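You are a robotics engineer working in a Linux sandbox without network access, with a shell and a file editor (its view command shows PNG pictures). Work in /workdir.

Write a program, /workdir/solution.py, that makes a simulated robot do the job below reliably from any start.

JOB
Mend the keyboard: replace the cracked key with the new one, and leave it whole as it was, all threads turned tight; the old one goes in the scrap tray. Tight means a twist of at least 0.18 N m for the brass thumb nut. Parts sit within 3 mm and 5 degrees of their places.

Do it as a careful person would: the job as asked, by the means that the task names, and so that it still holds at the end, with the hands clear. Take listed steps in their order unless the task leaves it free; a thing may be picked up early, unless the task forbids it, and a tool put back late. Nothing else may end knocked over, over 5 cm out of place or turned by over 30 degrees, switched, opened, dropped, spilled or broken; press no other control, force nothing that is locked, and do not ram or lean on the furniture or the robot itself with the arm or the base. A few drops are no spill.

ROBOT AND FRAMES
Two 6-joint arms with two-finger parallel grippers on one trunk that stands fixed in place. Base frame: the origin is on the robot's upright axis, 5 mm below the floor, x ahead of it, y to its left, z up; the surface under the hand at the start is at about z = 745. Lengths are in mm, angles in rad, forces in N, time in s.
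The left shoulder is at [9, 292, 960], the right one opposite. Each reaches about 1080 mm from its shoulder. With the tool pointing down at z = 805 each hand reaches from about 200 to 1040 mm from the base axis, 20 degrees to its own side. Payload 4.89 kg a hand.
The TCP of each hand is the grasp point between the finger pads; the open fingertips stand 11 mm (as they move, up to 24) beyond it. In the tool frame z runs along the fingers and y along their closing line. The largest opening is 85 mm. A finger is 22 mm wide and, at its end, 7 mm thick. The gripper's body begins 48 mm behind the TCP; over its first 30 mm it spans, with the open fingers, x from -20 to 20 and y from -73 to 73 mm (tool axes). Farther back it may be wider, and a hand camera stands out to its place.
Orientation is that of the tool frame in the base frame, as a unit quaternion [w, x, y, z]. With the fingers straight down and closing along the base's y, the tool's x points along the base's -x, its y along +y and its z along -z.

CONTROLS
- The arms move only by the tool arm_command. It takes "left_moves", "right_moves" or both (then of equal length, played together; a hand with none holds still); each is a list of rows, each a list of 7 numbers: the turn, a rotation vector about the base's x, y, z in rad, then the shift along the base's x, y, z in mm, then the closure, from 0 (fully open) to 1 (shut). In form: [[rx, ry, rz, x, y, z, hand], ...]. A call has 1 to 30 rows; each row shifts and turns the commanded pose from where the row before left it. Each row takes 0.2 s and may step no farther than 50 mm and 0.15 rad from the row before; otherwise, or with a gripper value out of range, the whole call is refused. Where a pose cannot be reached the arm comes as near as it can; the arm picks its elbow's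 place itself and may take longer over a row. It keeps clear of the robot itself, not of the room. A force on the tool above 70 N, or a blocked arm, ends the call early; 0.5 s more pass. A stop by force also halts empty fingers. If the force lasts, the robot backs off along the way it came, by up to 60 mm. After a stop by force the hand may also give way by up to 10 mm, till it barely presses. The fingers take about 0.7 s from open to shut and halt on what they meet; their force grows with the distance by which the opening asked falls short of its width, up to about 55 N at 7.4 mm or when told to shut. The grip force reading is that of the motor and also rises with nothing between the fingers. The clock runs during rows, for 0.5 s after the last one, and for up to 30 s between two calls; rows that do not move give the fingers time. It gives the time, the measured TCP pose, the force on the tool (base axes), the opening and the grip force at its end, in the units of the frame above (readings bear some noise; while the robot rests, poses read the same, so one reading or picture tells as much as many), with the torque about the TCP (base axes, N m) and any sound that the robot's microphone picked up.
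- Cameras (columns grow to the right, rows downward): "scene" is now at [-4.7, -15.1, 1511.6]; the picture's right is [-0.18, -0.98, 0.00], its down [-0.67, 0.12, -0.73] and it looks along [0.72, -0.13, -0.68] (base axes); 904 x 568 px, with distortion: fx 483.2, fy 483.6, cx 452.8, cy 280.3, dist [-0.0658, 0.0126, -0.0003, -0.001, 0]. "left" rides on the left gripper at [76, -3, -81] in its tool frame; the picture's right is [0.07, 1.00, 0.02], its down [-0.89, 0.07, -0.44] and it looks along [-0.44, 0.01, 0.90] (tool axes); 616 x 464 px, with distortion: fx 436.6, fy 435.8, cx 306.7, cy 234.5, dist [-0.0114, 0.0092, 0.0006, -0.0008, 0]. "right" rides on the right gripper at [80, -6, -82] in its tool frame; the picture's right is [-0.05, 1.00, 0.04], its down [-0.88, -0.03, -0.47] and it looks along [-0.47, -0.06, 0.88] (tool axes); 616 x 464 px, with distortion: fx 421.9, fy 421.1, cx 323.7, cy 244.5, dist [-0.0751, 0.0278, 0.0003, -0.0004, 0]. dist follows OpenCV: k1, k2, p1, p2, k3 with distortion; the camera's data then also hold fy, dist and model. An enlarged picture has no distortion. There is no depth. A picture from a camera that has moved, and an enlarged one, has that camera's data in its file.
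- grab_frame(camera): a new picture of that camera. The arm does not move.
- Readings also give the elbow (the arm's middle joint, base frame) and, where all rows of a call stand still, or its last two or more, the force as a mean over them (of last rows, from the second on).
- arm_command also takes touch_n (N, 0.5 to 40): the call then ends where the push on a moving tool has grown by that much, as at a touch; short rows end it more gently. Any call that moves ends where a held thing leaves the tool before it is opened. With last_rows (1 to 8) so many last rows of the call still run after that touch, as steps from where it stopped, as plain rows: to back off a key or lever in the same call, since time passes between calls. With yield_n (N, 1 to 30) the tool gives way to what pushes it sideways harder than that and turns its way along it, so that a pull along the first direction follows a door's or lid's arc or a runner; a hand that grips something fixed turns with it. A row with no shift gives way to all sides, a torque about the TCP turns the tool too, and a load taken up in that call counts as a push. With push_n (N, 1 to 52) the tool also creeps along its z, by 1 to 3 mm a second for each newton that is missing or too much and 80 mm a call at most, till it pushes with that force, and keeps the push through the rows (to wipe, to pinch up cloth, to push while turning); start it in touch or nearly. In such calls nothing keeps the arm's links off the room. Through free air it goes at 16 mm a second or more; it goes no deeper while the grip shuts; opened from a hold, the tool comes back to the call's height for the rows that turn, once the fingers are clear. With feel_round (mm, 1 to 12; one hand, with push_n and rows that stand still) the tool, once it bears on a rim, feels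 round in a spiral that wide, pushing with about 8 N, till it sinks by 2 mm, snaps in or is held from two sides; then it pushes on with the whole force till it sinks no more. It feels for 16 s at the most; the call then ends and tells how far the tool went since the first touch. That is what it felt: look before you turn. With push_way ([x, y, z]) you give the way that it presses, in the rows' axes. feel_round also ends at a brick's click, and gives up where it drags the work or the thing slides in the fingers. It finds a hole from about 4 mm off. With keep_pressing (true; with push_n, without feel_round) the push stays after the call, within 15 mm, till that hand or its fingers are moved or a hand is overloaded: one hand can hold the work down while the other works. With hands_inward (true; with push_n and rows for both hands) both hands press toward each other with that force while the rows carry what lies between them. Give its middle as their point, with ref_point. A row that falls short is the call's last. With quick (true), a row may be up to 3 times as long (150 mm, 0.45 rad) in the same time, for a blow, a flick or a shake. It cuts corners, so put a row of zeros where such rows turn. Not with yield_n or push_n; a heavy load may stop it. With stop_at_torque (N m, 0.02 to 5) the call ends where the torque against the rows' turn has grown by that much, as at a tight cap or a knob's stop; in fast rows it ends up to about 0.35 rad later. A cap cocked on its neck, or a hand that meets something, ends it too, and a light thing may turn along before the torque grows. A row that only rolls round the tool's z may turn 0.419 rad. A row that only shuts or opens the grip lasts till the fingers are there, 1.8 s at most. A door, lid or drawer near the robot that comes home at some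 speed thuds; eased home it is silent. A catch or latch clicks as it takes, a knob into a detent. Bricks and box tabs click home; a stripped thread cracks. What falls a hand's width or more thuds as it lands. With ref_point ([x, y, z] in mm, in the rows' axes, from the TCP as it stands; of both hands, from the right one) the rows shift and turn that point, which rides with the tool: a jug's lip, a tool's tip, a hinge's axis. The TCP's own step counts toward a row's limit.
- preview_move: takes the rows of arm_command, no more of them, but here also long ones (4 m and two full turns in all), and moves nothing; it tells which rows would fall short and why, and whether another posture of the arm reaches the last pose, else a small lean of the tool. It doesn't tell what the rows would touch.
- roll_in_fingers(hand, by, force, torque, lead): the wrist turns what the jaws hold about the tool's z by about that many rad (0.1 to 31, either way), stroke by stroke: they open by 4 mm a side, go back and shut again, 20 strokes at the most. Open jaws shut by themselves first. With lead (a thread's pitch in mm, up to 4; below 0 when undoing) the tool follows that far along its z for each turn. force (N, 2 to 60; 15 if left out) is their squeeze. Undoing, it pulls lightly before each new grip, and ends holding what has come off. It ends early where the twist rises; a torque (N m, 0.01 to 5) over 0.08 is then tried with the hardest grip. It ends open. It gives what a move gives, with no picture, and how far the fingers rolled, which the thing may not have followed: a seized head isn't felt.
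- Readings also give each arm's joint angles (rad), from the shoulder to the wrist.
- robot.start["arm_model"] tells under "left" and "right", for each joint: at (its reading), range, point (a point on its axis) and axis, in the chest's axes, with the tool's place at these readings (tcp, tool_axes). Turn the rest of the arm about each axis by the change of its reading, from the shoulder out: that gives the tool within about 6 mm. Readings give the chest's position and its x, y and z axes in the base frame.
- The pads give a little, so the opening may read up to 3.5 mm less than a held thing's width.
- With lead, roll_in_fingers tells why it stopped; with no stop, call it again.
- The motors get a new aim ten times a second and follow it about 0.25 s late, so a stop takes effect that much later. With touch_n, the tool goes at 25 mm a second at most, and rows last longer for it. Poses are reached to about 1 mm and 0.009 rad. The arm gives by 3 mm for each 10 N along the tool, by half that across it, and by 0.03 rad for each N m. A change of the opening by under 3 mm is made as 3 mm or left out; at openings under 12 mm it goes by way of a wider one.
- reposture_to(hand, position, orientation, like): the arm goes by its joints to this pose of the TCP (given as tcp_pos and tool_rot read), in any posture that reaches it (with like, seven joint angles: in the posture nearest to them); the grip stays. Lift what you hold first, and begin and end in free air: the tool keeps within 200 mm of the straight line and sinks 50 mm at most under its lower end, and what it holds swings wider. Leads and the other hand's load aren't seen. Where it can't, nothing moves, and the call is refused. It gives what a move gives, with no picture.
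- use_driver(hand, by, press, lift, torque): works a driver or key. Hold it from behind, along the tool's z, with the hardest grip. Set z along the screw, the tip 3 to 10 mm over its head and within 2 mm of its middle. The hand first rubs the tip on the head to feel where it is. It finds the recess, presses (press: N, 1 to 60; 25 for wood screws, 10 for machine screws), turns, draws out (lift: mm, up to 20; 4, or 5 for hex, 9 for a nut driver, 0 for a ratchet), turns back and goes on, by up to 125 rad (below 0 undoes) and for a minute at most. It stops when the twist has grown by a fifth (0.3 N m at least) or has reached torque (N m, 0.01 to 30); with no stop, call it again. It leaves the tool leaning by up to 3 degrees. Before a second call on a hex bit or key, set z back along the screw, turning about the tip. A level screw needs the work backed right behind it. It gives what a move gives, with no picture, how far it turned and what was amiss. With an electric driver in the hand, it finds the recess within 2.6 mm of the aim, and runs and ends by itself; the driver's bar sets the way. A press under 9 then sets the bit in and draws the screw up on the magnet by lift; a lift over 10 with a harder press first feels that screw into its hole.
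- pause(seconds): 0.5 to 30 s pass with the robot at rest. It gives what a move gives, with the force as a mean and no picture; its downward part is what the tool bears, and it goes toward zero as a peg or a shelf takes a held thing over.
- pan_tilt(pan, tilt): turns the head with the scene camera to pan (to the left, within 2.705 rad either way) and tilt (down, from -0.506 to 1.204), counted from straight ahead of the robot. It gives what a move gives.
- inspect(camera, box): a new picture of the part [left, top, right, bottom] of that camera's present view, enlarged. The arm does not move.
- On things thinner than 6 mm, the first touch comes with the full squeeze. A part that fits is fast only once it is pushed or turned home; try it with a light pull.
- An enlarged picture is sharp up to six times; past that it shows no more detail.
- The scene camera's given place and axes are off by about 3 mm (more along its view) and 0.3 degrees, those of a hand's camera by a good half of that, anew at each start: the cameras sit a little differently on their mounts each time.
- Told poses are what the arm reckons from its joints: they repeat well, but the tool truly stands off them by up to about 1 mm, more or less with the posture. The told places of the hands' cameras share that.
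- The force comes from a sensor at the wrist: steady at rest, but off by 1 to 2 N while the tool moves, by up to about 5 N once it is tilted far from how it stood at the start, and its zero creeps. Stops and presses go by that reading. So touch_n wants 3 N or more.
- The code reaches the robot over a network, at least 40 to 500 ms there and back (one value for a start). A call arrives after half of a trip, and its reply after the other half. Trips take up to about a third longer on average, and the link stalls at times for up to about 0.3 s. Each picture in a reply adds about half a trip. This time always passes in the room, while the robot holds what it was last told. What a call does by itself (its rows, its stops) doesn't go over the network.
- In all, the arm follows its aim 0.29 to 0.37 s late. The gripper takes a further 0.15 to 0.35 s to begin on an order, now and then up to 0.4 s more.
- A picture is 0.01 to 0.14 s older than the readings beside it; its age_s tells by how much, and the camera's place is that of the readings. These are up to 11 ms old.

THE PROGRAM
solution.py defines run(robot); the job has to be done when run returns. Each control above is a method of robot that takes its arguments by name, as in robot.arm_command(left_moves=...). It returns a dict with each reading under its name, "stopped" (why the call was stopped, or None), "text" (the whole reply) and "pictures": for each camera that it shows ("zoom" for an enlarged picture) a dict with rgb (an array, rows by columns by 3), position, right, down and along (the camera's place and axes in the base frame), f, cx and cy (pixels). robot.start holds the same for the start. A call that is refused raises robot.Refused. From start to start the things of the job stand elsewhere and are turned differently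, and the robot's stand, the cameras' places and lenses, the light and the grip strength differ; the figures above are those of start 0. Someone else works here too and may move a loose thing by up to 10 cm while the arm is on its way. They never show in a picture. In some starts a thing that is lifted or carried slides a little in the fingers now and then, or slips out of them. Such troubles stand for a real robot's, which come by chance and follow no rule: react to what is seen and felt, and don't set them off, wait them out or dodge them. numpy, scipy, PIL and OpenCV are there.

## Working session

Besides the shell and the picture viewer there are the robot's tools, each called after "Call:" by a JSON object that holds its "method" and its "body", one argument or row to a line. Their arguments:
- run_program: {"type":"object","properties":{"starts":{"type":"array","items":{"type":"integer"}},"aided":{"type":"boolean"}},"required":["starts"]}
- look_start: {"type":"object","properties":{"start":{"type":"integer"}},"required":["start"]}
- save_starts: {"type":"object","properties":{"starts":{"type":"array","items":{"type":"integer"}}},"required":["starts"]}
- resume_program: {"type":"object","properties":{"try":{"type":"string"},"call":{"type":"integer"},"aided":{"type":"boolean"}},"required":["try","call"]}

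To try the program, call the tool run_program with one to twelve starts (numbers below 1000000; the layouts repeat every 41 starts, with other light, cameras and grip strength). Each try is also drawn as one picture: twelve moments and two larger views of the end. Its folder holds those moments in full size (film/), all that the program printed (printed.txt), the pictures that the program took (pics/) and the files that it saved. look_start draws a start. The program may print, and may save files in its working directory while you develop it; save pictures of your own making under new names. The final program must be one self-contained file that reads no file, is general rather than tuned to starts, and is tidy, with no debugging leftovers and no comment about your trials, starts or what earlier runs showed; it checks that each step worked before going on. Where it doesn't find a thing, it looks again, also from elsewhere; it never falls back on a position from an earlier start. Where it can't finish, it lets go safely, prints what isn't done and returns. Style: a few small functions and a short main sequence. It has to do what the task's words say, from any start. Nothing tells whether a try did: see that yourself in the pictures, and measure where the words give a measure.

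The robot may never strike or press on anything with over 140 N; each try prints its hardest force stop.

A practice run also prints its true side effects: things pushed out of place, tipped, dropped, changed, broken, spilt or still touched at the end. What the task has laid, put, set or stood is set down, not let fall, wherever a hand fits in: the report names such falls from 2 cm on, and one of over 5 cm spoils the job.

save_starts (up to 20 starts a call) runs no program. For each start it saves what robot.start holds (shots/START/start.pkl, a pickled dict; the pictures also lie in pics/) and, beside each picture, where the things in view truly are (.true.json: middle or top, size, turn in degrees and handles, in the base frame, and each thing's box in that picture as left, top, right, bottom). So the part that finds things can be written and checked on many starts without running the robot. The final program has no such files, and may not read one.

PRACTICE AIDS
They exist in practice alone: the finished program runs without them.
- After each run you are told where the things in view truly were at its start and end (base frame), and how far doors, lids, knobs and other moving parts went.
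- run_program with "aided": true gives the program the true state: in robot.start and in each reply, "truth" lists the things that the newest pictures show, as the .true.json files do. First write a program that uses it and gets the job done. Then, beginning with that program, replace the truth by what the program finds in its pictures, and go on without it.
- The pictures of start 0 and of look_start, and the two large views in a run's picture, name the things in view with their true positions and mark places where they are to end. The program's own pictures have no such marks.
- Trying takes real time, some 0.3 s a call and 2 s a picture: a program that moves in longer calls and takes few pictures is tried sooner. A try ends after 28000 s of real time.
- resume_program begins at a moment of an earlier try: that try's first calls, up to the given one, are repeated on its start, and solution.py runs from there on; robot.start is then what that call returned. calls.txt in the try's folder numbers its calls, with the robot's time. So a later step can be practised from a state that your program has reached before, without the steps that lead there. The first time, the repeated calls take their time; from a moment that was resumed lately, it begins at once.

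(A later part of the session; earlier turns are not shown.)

View /tmp/m0.png

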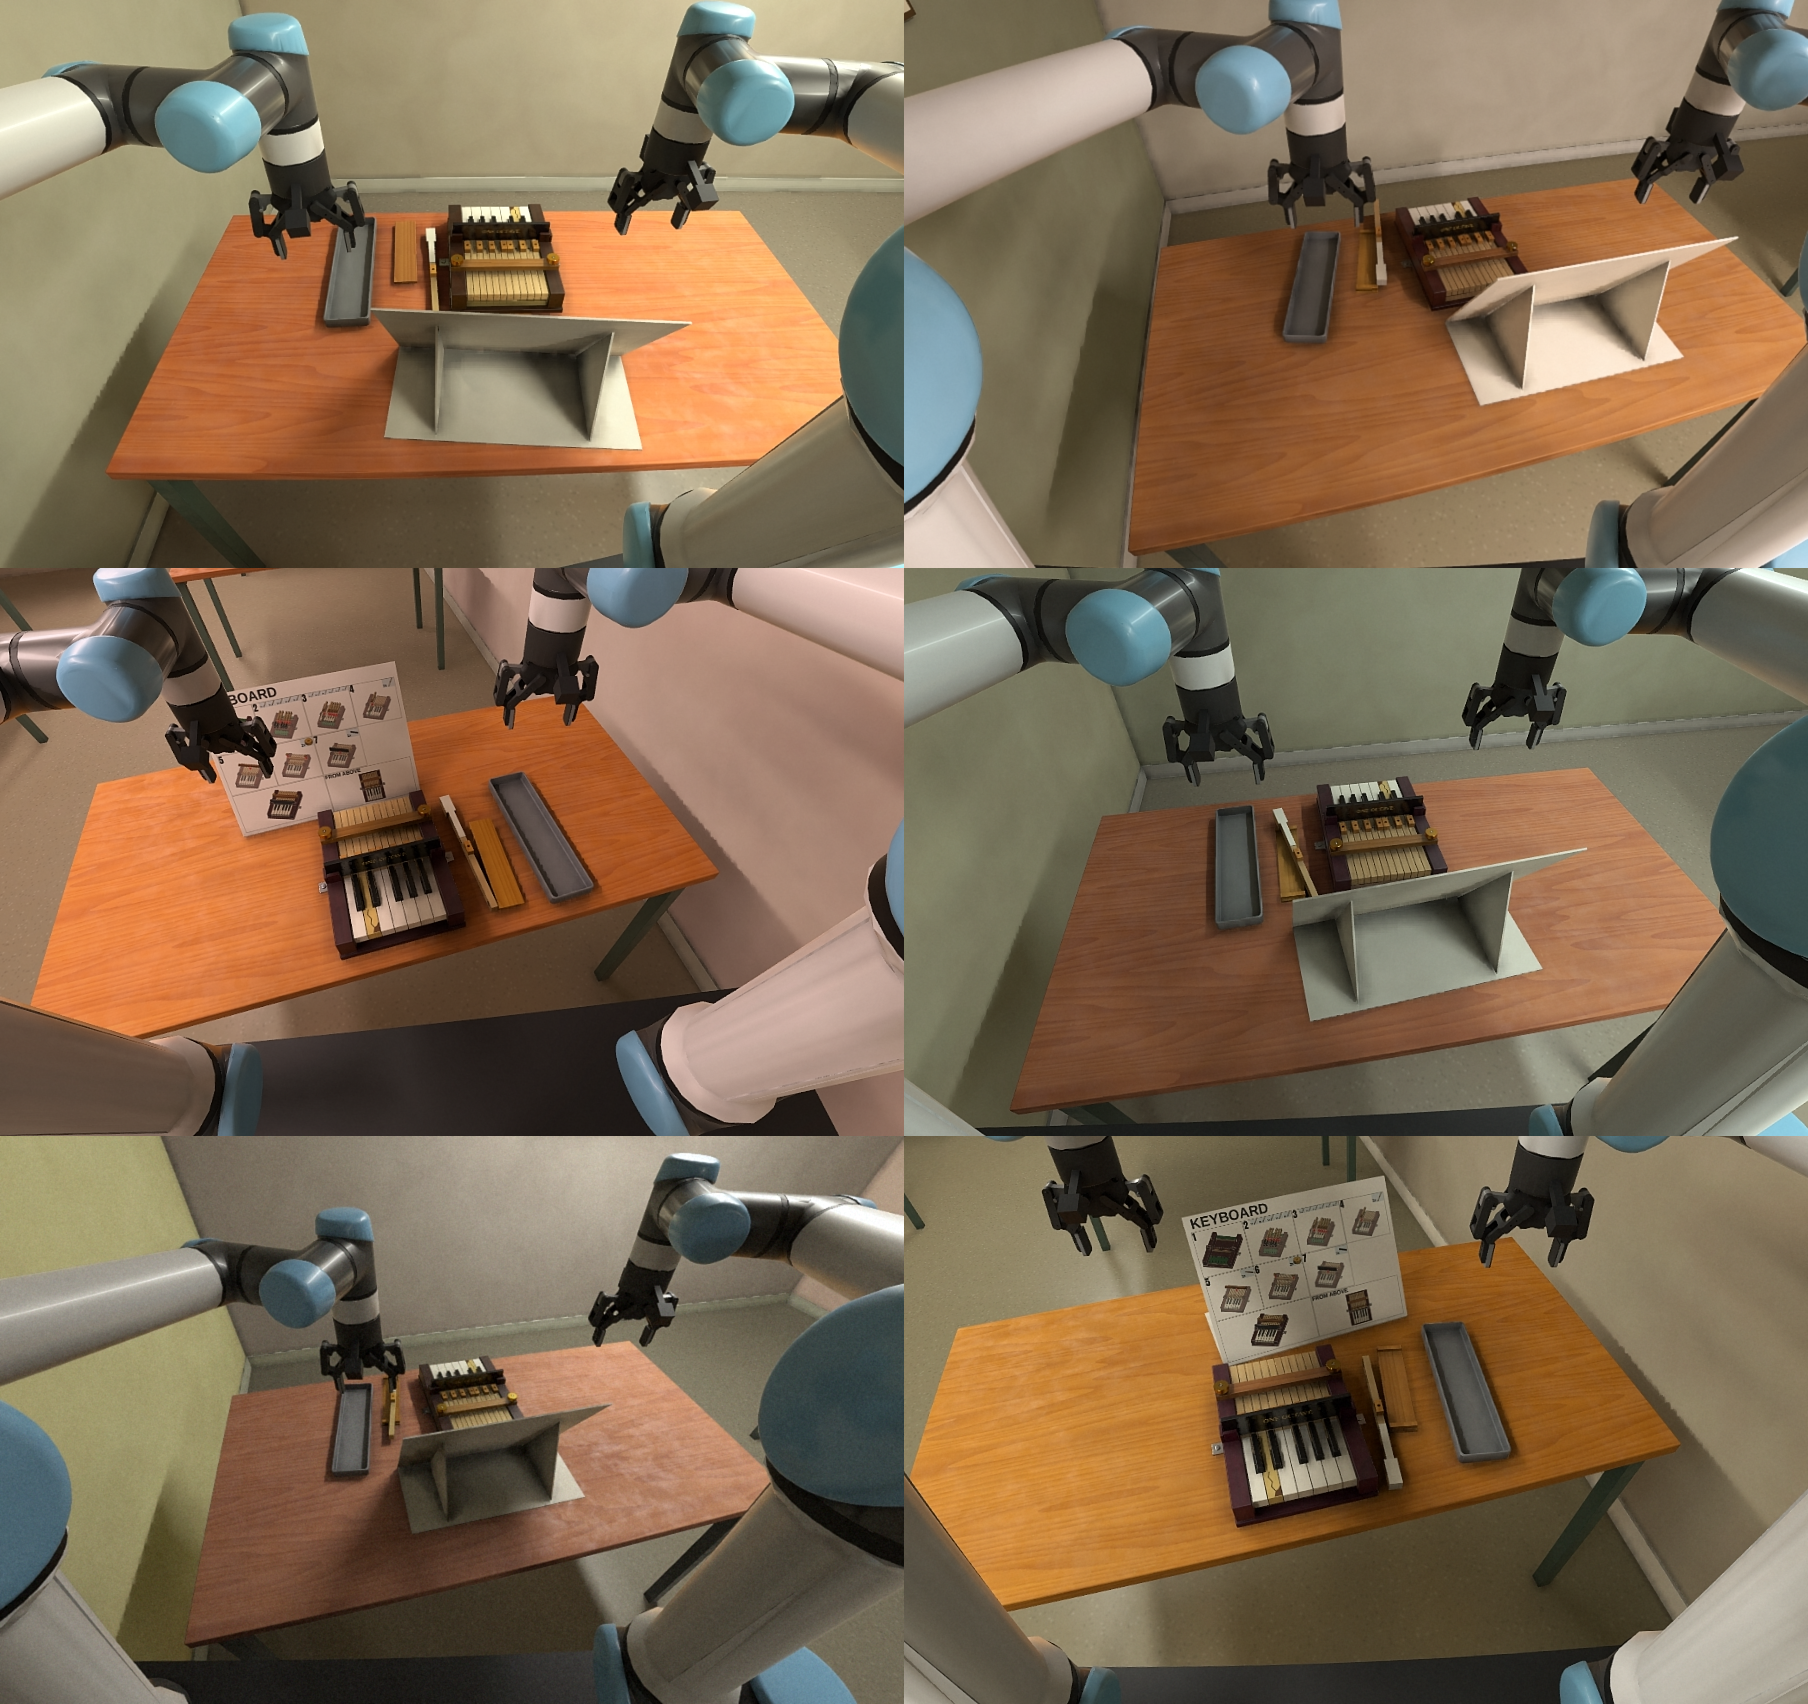

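View /tmp/m1.png

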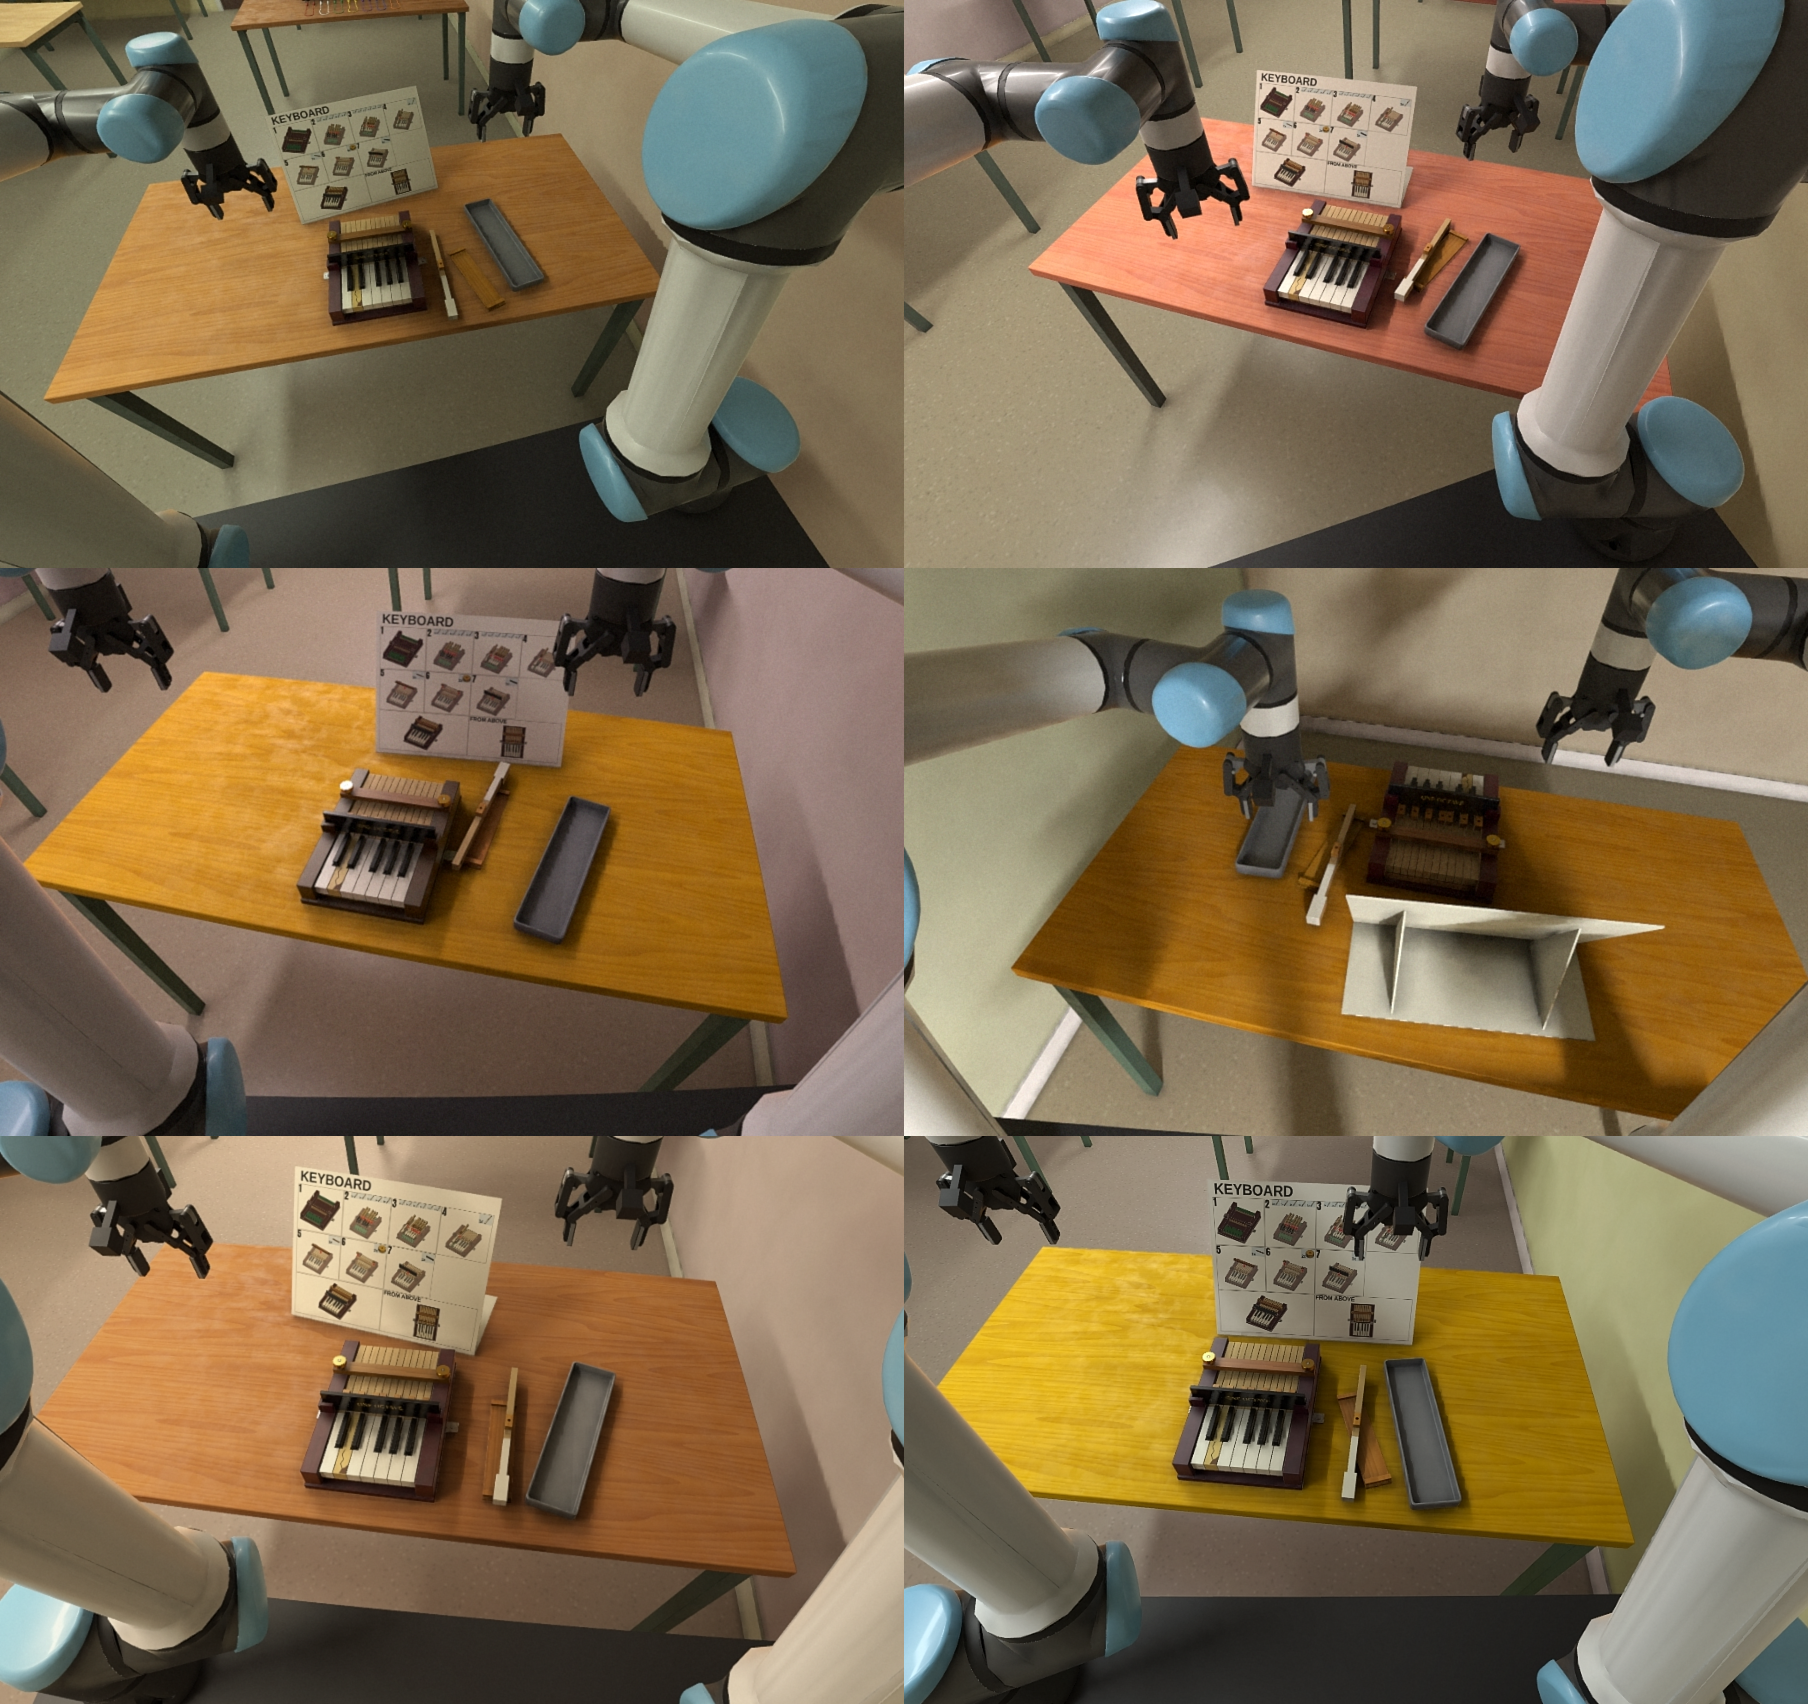

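```bash
cd /workdir && mkdir -p dev && cat > dev/base.py <<'E'
import numpy as np, cv2, pickle
from scipy.spatial.transform import Rotation as Rot

def down(yaw, pitch=0.0):
    """tool down; yaw = heading of the tool's -x (camera looks that way)."""
    return Rot.from_euler('z', yaw) * Rot.from_euler('y', pitch) * Rot.from_quat([0, 1, 0, 0])

class Arm:
    def __init__(s, robot, side):
        s.r, s.side = robot, side
        s.take(robot.start)
        s.p, s.R = s.pos.copy(), s.rot
        s.g = 0.0 if s.width>80 else (1.0 if robot.start[side+'_gripper_force']>20 else 1-s.width/85)
    def take(s, d):
        s.last = d
        s.pos = np.array(d[s.side + '_tcp_pos'], float)
        q = d[s.side + '_tool_rot']
        s.rot = Rot.from_quat([q[1], q[2], q[3], q[0]])
        s.width = d[s.side + '_gripper_width']
        s.force = np.array(d[s.side + '_ft_force'])
        s.mom = np.array(d[s.side + '_moment'])
        return d
    def sync(s):
        s.p, s.R = s.pos.copy(), s.rot
    def rows(s, rows, **kw):
        d = s.take(s.r.arm_command(**{s.side + '_moves': [list(map(float, x)) for x in rows]}, **kw))
        print('  ', s.side, 't', d['time'], s.pos, 'F', s.force, 'M', s.mom, 'w', s.width, d[s.side+'_gripper_force'], d['stopped'], {k:d[k] for k in d if 'sound' in k})
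        return d
    def go(s, p=None, R=None, g=None, step=45, turn=0.14, **kw):
        s.sync()
        p = s.p if p is None else np.array(p, float)
        R = s.R if R is None else R
        s.g = s.g if g is None else g
        dp, dr = p - s.p, (R * s.R.inv()).as_rotvec()
        n = int(max(1, np.ceil(np.linalg.norm(dp) / step), np.ceil(np.linalg.norm(dr) / turn)))
        row = [*(dr / n), *(dp / n), s.g]
        while n > 0:
            d = s.rows([row] * min(n, 30), **kw)
            n -= 30
            if d['stopped']: break
        return d
    def grip(s, w):
        s.g = float(np.clip(1 - w / 85, 0, 1))
        return s.rows([[0]*6 + [s.g]]*2)

def save(name, d, cam=None):
    for k, p in d['pictures'].items():
        if cam is None or k == cam:
            pickle.dump((p, d.get('truth')), open(f'{name}.pkl', 'wb'))
            cv2.imwrite(f'{name}.png', p['rgb'][..., ::-1])

def things(d):
    t = d['truth']
    if isinstance(t, dict):
        t = t.get('things', t)
    return t
E
cat dev/base.py - > solution.py <<'E'

def run(robot):
    print(robot.start['truth'])
    save('leaf', robot.inspect(camera='scene', box=[270,30,520,240]))
    save('leaf1', robot.inspect(camera='scene', box=[280,70,400,150]))
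    save('leaf2', robot.inspect(camera='scene', box=[380,40,500,120]))
    save('leaf3', robot.inspect(camera='scene', box=[300,110,460,190]))
    save('kb', robot.inspect(camera='scene', box=[290,190,540,400]))
    L = Arm(robot, 'left')
    yaw = np.radians(13)
    L.go([600,90,1000], down(yaw, 0.45))
    d = robot.grab_frame(camera='left'); save('top', d); print(d['text']); print(d.keys())
    save('top1', robot.inspect(camera='left', box=[100,0,408,232]))
    save('top2', robot.inspect(camera='left', box=[100,232,408,464]))
    L.go([520,100,900], down(yaw, -0.3))
    print(L.last['text']); print(L.last.keys(), L.last['pictures'].keys())
    save('front', robot.grab_frame(camera='left'))
    save('front1', robot.inspect(camera='left', box=[0,0,616,464]))
    L.go([580,200,920], down(yaw-np.pi/2, -0.4))
    save('side', robot.inspect(camera='left', box=[0,0,616,464]))
    L.go([600,-60,900], down(yaw-np.pi/2, 0))
    save('nk', robot.inspect(camera='left', box=[0,0,616,464]))
    L.go([600,250,1100], down(0, 0))
    R = Arm(robot, 'right')
    R.go([620,-150,870], down(yaw+np.pi/2, -0.5))
    save('nk2', robot.inspect(camera='right', box=[0,0,616,464]))
E
```

```text
(no output)
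```

Call:
{"method": "run_program", "body": {
  "starts": [5],
  "aided": true
}}

```text
start 5: the program ran to its end; ended at 21 s after 19 calls; force stops 0; side effects: none; picture: runs/002_start5/film.png
truly, at the start (base frame, mm): c piano key middle [562.0, 151.0, 784.0], turned -77.0 degrees; c sharp piano key middle [590.0, 148.0, 785.0], turned -77.0 degrees; new key middle [607.0, -84.0, 753.0], turned -84.0 degrees; d sharp piano key middle [596.0, 120.0, 785.0], turned -77.0 degrees; e piano key middle [572.0, 104.0, 784.0], turned -77.0 degrees; f piano key middle [578.0, 81.0, 784.0], turned -77.0 degrees; f sharp piano key middle [605.0, 78.0, 785.0], turned -77.0 degrees; g piano key middle [583.0, 58.0, 784.0], turned -77.0 degrees; g sharp piano key middle [611.0, 52.0, 785.0], turned -77.0 degrees; a piano key middle [588.0, 34.0, 784.0], turned -77.0 degrees; a sharp piano key middle [617.0, 25.0, 785.0], turned -77.0 degrees; b piano key middle [593.0, 11.0, 784.0], turned -77.0 degrees; key stop rail middle [653.0, 98.0, 799.0], turned -77.0 degrees; name board middle [559.0, 77.0, 816.0], turned -77.0 degrees; brass thumb nut middle [631.0, 198.0, 813.0], turned -77.0 degrees; brass thumb nut middle [676.0, -2.0, 813.0], turned -77.0 degrees
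truly, at the end (base frame, mm): c piano key middle [562.0, 151.0, 784.0], turned -77.0 degrees; c sharp piano key middle [590.0, 148.0, 785.0], turned -77.0 degrees; new key middle [607.0, -84.0, 753.0], turned -84.0 degrees; d sharp piano key middle [596.0, 120.0, 785.0], turned -77.0 degrees; e piano key middle [572.0, 104.0, 784.0], turned -77.0 degrees; f piano key middle [578.0, 81.0, 784.0], turned -77.0 degrees; f sharp piano key middle [605.0, 78.0, 785.0], turned -77.0 degrees; g piano key middle [583.0, 58.0, 784.0], turned -77.0 degrees; g sharp piano key middle [611.0, 52.0, 785.0], turned -77.0 degrees; a piano key middle [588.0, 34.0, 784.0], turned -77.0 degrees; a sharp piano key middle [617.0, 25.0, 785.0], turned -77.0 degrees; b piano key middle [593.0, 11.0, 784.0], turned -77.0 degrees; key stop rail middle [653.0, 98.0, 799.0], turned -77.0 degrees; name board middle [559.0, 77.0, 816.0], turned -77.0 degrees; brass thumb nut middle [631.0, 198.0, 813.0], turned -77.0 degrees; brass thumb nut middle [676.0, -2.0, 813.0], turned -77.0 degrees
 [769.0, 799.0]}, {'name': 'key stop rail', 'centre': [653.0, 98.0, 799.0], 'size': [231.0, 25.0, 12.0], 'yaw': -77.0, 'tilt': 0, 'foot_top_z': [793.0, 805.0]}, {'name': 'name board', 'centre': [559.0, 77.0, 816.0], 'size': [219.0, 8.0, 46.0], 'yaw': -77.0, 'tilt': 0, 'foot_top_z': [793.0, 839.0]}, {'name': 'brass thumb nut', 'centre': [631.0, 198.0, 813.0], 'size': [25.0, 25.0, 14.0], 'yaw': -77.0, 'tilt': 0, 'foot_top_z': [805.0, 820.0]}, {'name': 'brass thumb nut', 'centre': [676.0, -2.0, 813.0], 'size': [25.0, 25.0, 14.0], 'yaw': -77.0, 'tilt': 0, 'foot_top_z': [805.0, 820.0]}]
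   left t 3.7 [600.1  90.4 999.9] F [-0.3 -1.7 -0.3] M [ 0.2  -0.02 -0.08] w 85.1 0.0 None {}
taken
dict_keys(['stopped', 'text', 'taken', 'truth', 'pictures'])
   left t 7.0 [519.7  99.5 900.4] F [ 0.1  1.1 -0.3] M [-0.14 -0.01 -0.05] w 85.1 0.1 None {}
time: 7.0
left_tcp_pos: [519.7, 99.5, 900.4]
left_tool_rot: [0.147, -0.113, 0.983, 0.015]
left_ft_force: [0.1, 1.1, -0.3]
left_moment: [-0.14, -0.01, -0.05]
left_gripper_width: 85.1
left_gripper_force: 0.1
left_joint angles: [0.447, 0.26, 0.0, 2.046, 2.539, 1.752, 0.654]
left_elbow: [155.0, 367.0, 1370.9]
right_tcp_pos: [585.6, -256.1, 1100.4]
right_tool_rot: [0.002, -0.003, 1.0, -0.001]
right_ft_force: [0.1, 0.0, 0.1]
right_moment: [0.02, 0.0, 0.0]
right_gripper_width: 85.1
right_gripper_force: 0.0
right_joint angles: [0.058, 0.103, 0.0, 1.573, 1.677, 1.573, 0.052]
right_elbow: [103.1, -411.0, 1382.9]
left joints allow a turn about the tool's z of: [3.665, -2.269]
chest position: [0.2, -0.0, 960.0]
chest axes: [[1.0, 0.0, 0.0], [0.0, 1.0, 0.0], [0.0, 0.0, 1.0]]
head pan, tilt: [-0.042, 0.894]
dict_keys(['stopped', 'text', 'time', 'left_tcp_pos', 'left_tool_rot', 'left_ft_force', 'left_moment', 'left_gripper_width', 'left_gripper_force', 'left_joint angles', 'left_elbow', 'right_tcp_pos', 'right_tool_rot', 'right_ft_force', 'right_moment', 'right_gripper_width', 'right_gripper_force', 'right_joint angles', 'right_elbow', "left joints allow a turn about the tool's z of", 'chest position', 'chest axes', 'head pan, tilt', 'truth', 'pictures']) dict_keys([])
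   left t 10.4 [579.7 200.4 919.6] F [-0.1 -0.3  0.8] M [ 0.05 -0.01  0.03] w 85.1 0.1 None {}
   left t 13.3 [600.6 -58.8 899.8] F [ 0.   0.3 -0.4] M [-0.05 -0.01  0.01] w 85.1 0.1 None {}
   left t 17.1 [ 599.   249.2 1099.9] F [ 0.2 -0.6  0.1] M [0.09 0.02 0.  ] w 85.1 0.0 None {}
   right t 20.6 [ 620.6 -149.6  869.2] F [ 0.1  0.5 -0.9] M [0.05 0.01 0.04] w 85.1 0.0 None {}
```

```bash
cd /workdir && ls -R runs | head -70; cat runs/002_start5/calls.txt; python3 -c "
from PIL import Image;import glob
for f in glob.glob('runs/002_start5/*.png'): print(f, Image.open(f).size)"
```

```text
runs:
002_start5

runs/002_start5:
calls.txt
film
film.png
front.pkl
front.png
front1.pkl
front1.png
kb.pkl
kb.png
leaf.pkl
leaf.png
leaf1.pkl
leaf1.png
leaf2.pkl
leaf2.png
leaf3.pkl
leaf3.png
nk.pkl
nk.png
nk2.pkl
nk2.png
pics
printed.txt
side.pkl
side.png
solution.py
top.pkl
top.png
top1.pkl
top1.png
top2.pkl
top2.png

runs/002_start5/film:
00_0s.png
01_0s.png
02_7s.png
03_7s.png
04_7s.png
05_13s.png
06_13s.png
07_21s.png
08_21s.png
09_21s.png
10_21s.png
11_21s.png

runs/002_start5/pics:
000_left.json
000_left.png
000_right.json
000_right.png
000_scene.json
000_scene.png
001_zoom.json
001_zoom.png
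002_zoom.json
002_zoom.png
003_zoom.json
003_zoom.png
004_zoom.json
004_zoom.png
005_zoom.json
005_zoom.png
007_left.json
007_left.png
1 0.1 s inspect
2 0.3 s inspect
3 0.4 s inspect
4 0.6 s inspect
5 0.8 s inspect
6 3.7 s arm_command
7 3.8 s grab_frame
8 4.0 s inspect
9 4.1 s inspect
10 7.0 s arm_command
11 7.1 s grab_frame
12 7.2 s inspect
13 10.4 s arm_command
14 10.5 s inspect
15 13.3 s arm_command
16 13.4 s inspect
17 17.1 s arm_command
18 20.6 s arm_command
19 20.7 s inspect
runs/002_start5/leaf2.png (904, 571)
runs/002_start5/leaf.png (904, 571)
runs/002_start5/leaf1.png (904, 571)
runs/002_start5/kb.png (904, 571)
runs/002_start5/top.png (616, 464)
runs/002_start5/top2.png (616, 462)
runs/002_start5/front1.png (616, 462)
runs/002_start5/front.png (616, 464)
runs/002_start5/nk.png (616, 462)
runs/002_start5/top1.png (616, 462)
runs/002_start5/nk2.png (616, 462)
runs/002_start5/leaf3.png (904, 571)
runs/002_start5/film.png (1280, 1000)
runs/002_start5/side.png (616, 462)
```

View /workdir/runs/002_start5/leaf.png

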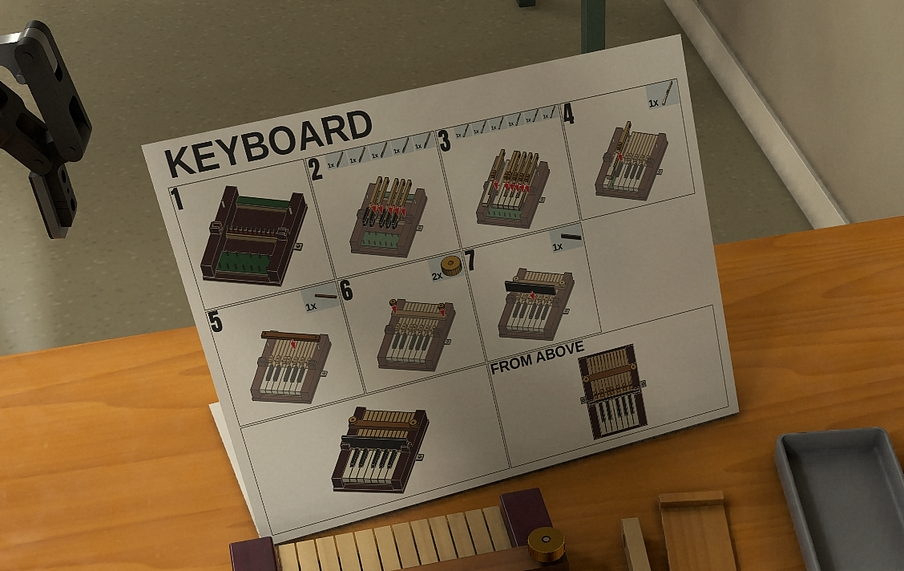

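View /workdir/runs/002_start5/kb.png

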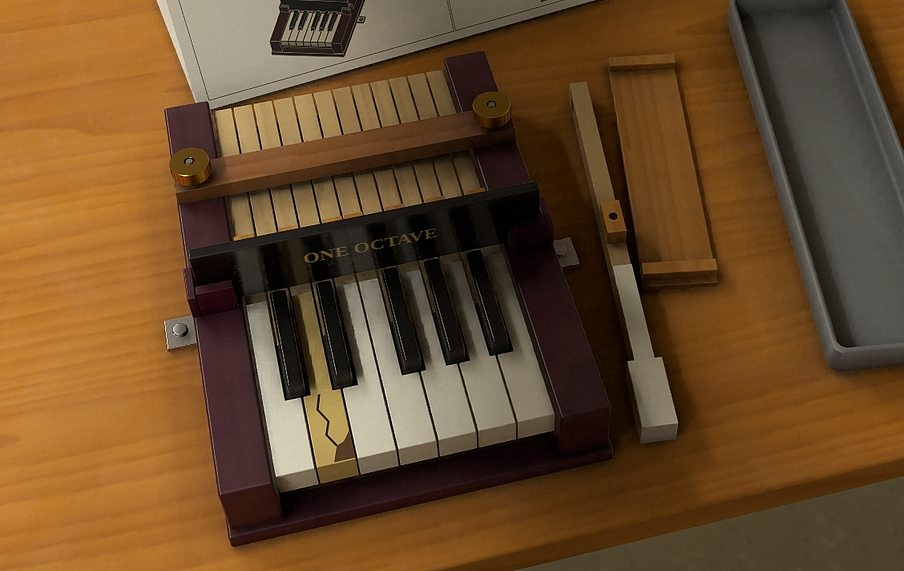

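```bash
cd /workdir && cat > dev/mont.py <<'E'
import sys
from PIL import Image, ImageDraw
import numpy as np
out, cols = sys.argv[1], int(sys.argv[2]); fs = sys.argv[3:]
g=1.0; sc=1.0
while fs and fs[0].startswith('-'):
    a=fs.pop(0)
    if a[1]=='g': g=float(a[2:])
    if a[1]=='s': sc=float(a[2:])
ims=[Image.open(f).convert('RGB') for f in fs]
ims=[i.resize((int(i.width*sc),int(i.height*sc)),Image.LANCZOS) for i in ims]
w=max(i.width for i in ims);h=max(i.height for i in ims)
W=Image.new('RGB',(w*cols,h*((len(ims)+cols-1)//cols)))
for k,i in enumerate(ims):
    i=Image.fromarray((255*(np.array(i)/255.)**g).astype('uint8'))
    ImageDraw.Draw(i).text((3,3),'/'.join(fs[k].split('/')[-3:]).replace('runs/',''),fill=(0,255,255))
    W.paste(i,(w*(k%cols),h*(k//cols)))
W.save(out)
E
cd runs/002_start5; python3 ../../dev/mont.py /tmp/a.png 3 -g0.7 top.png top1.png top2.png front1.png side.png nk.png nk2.png; python3 ../../dev/mont.py /tmp/b.png 2 -g0.7 leaf1.png leaf2.png leaf3.png
```

```text
(no output)
```

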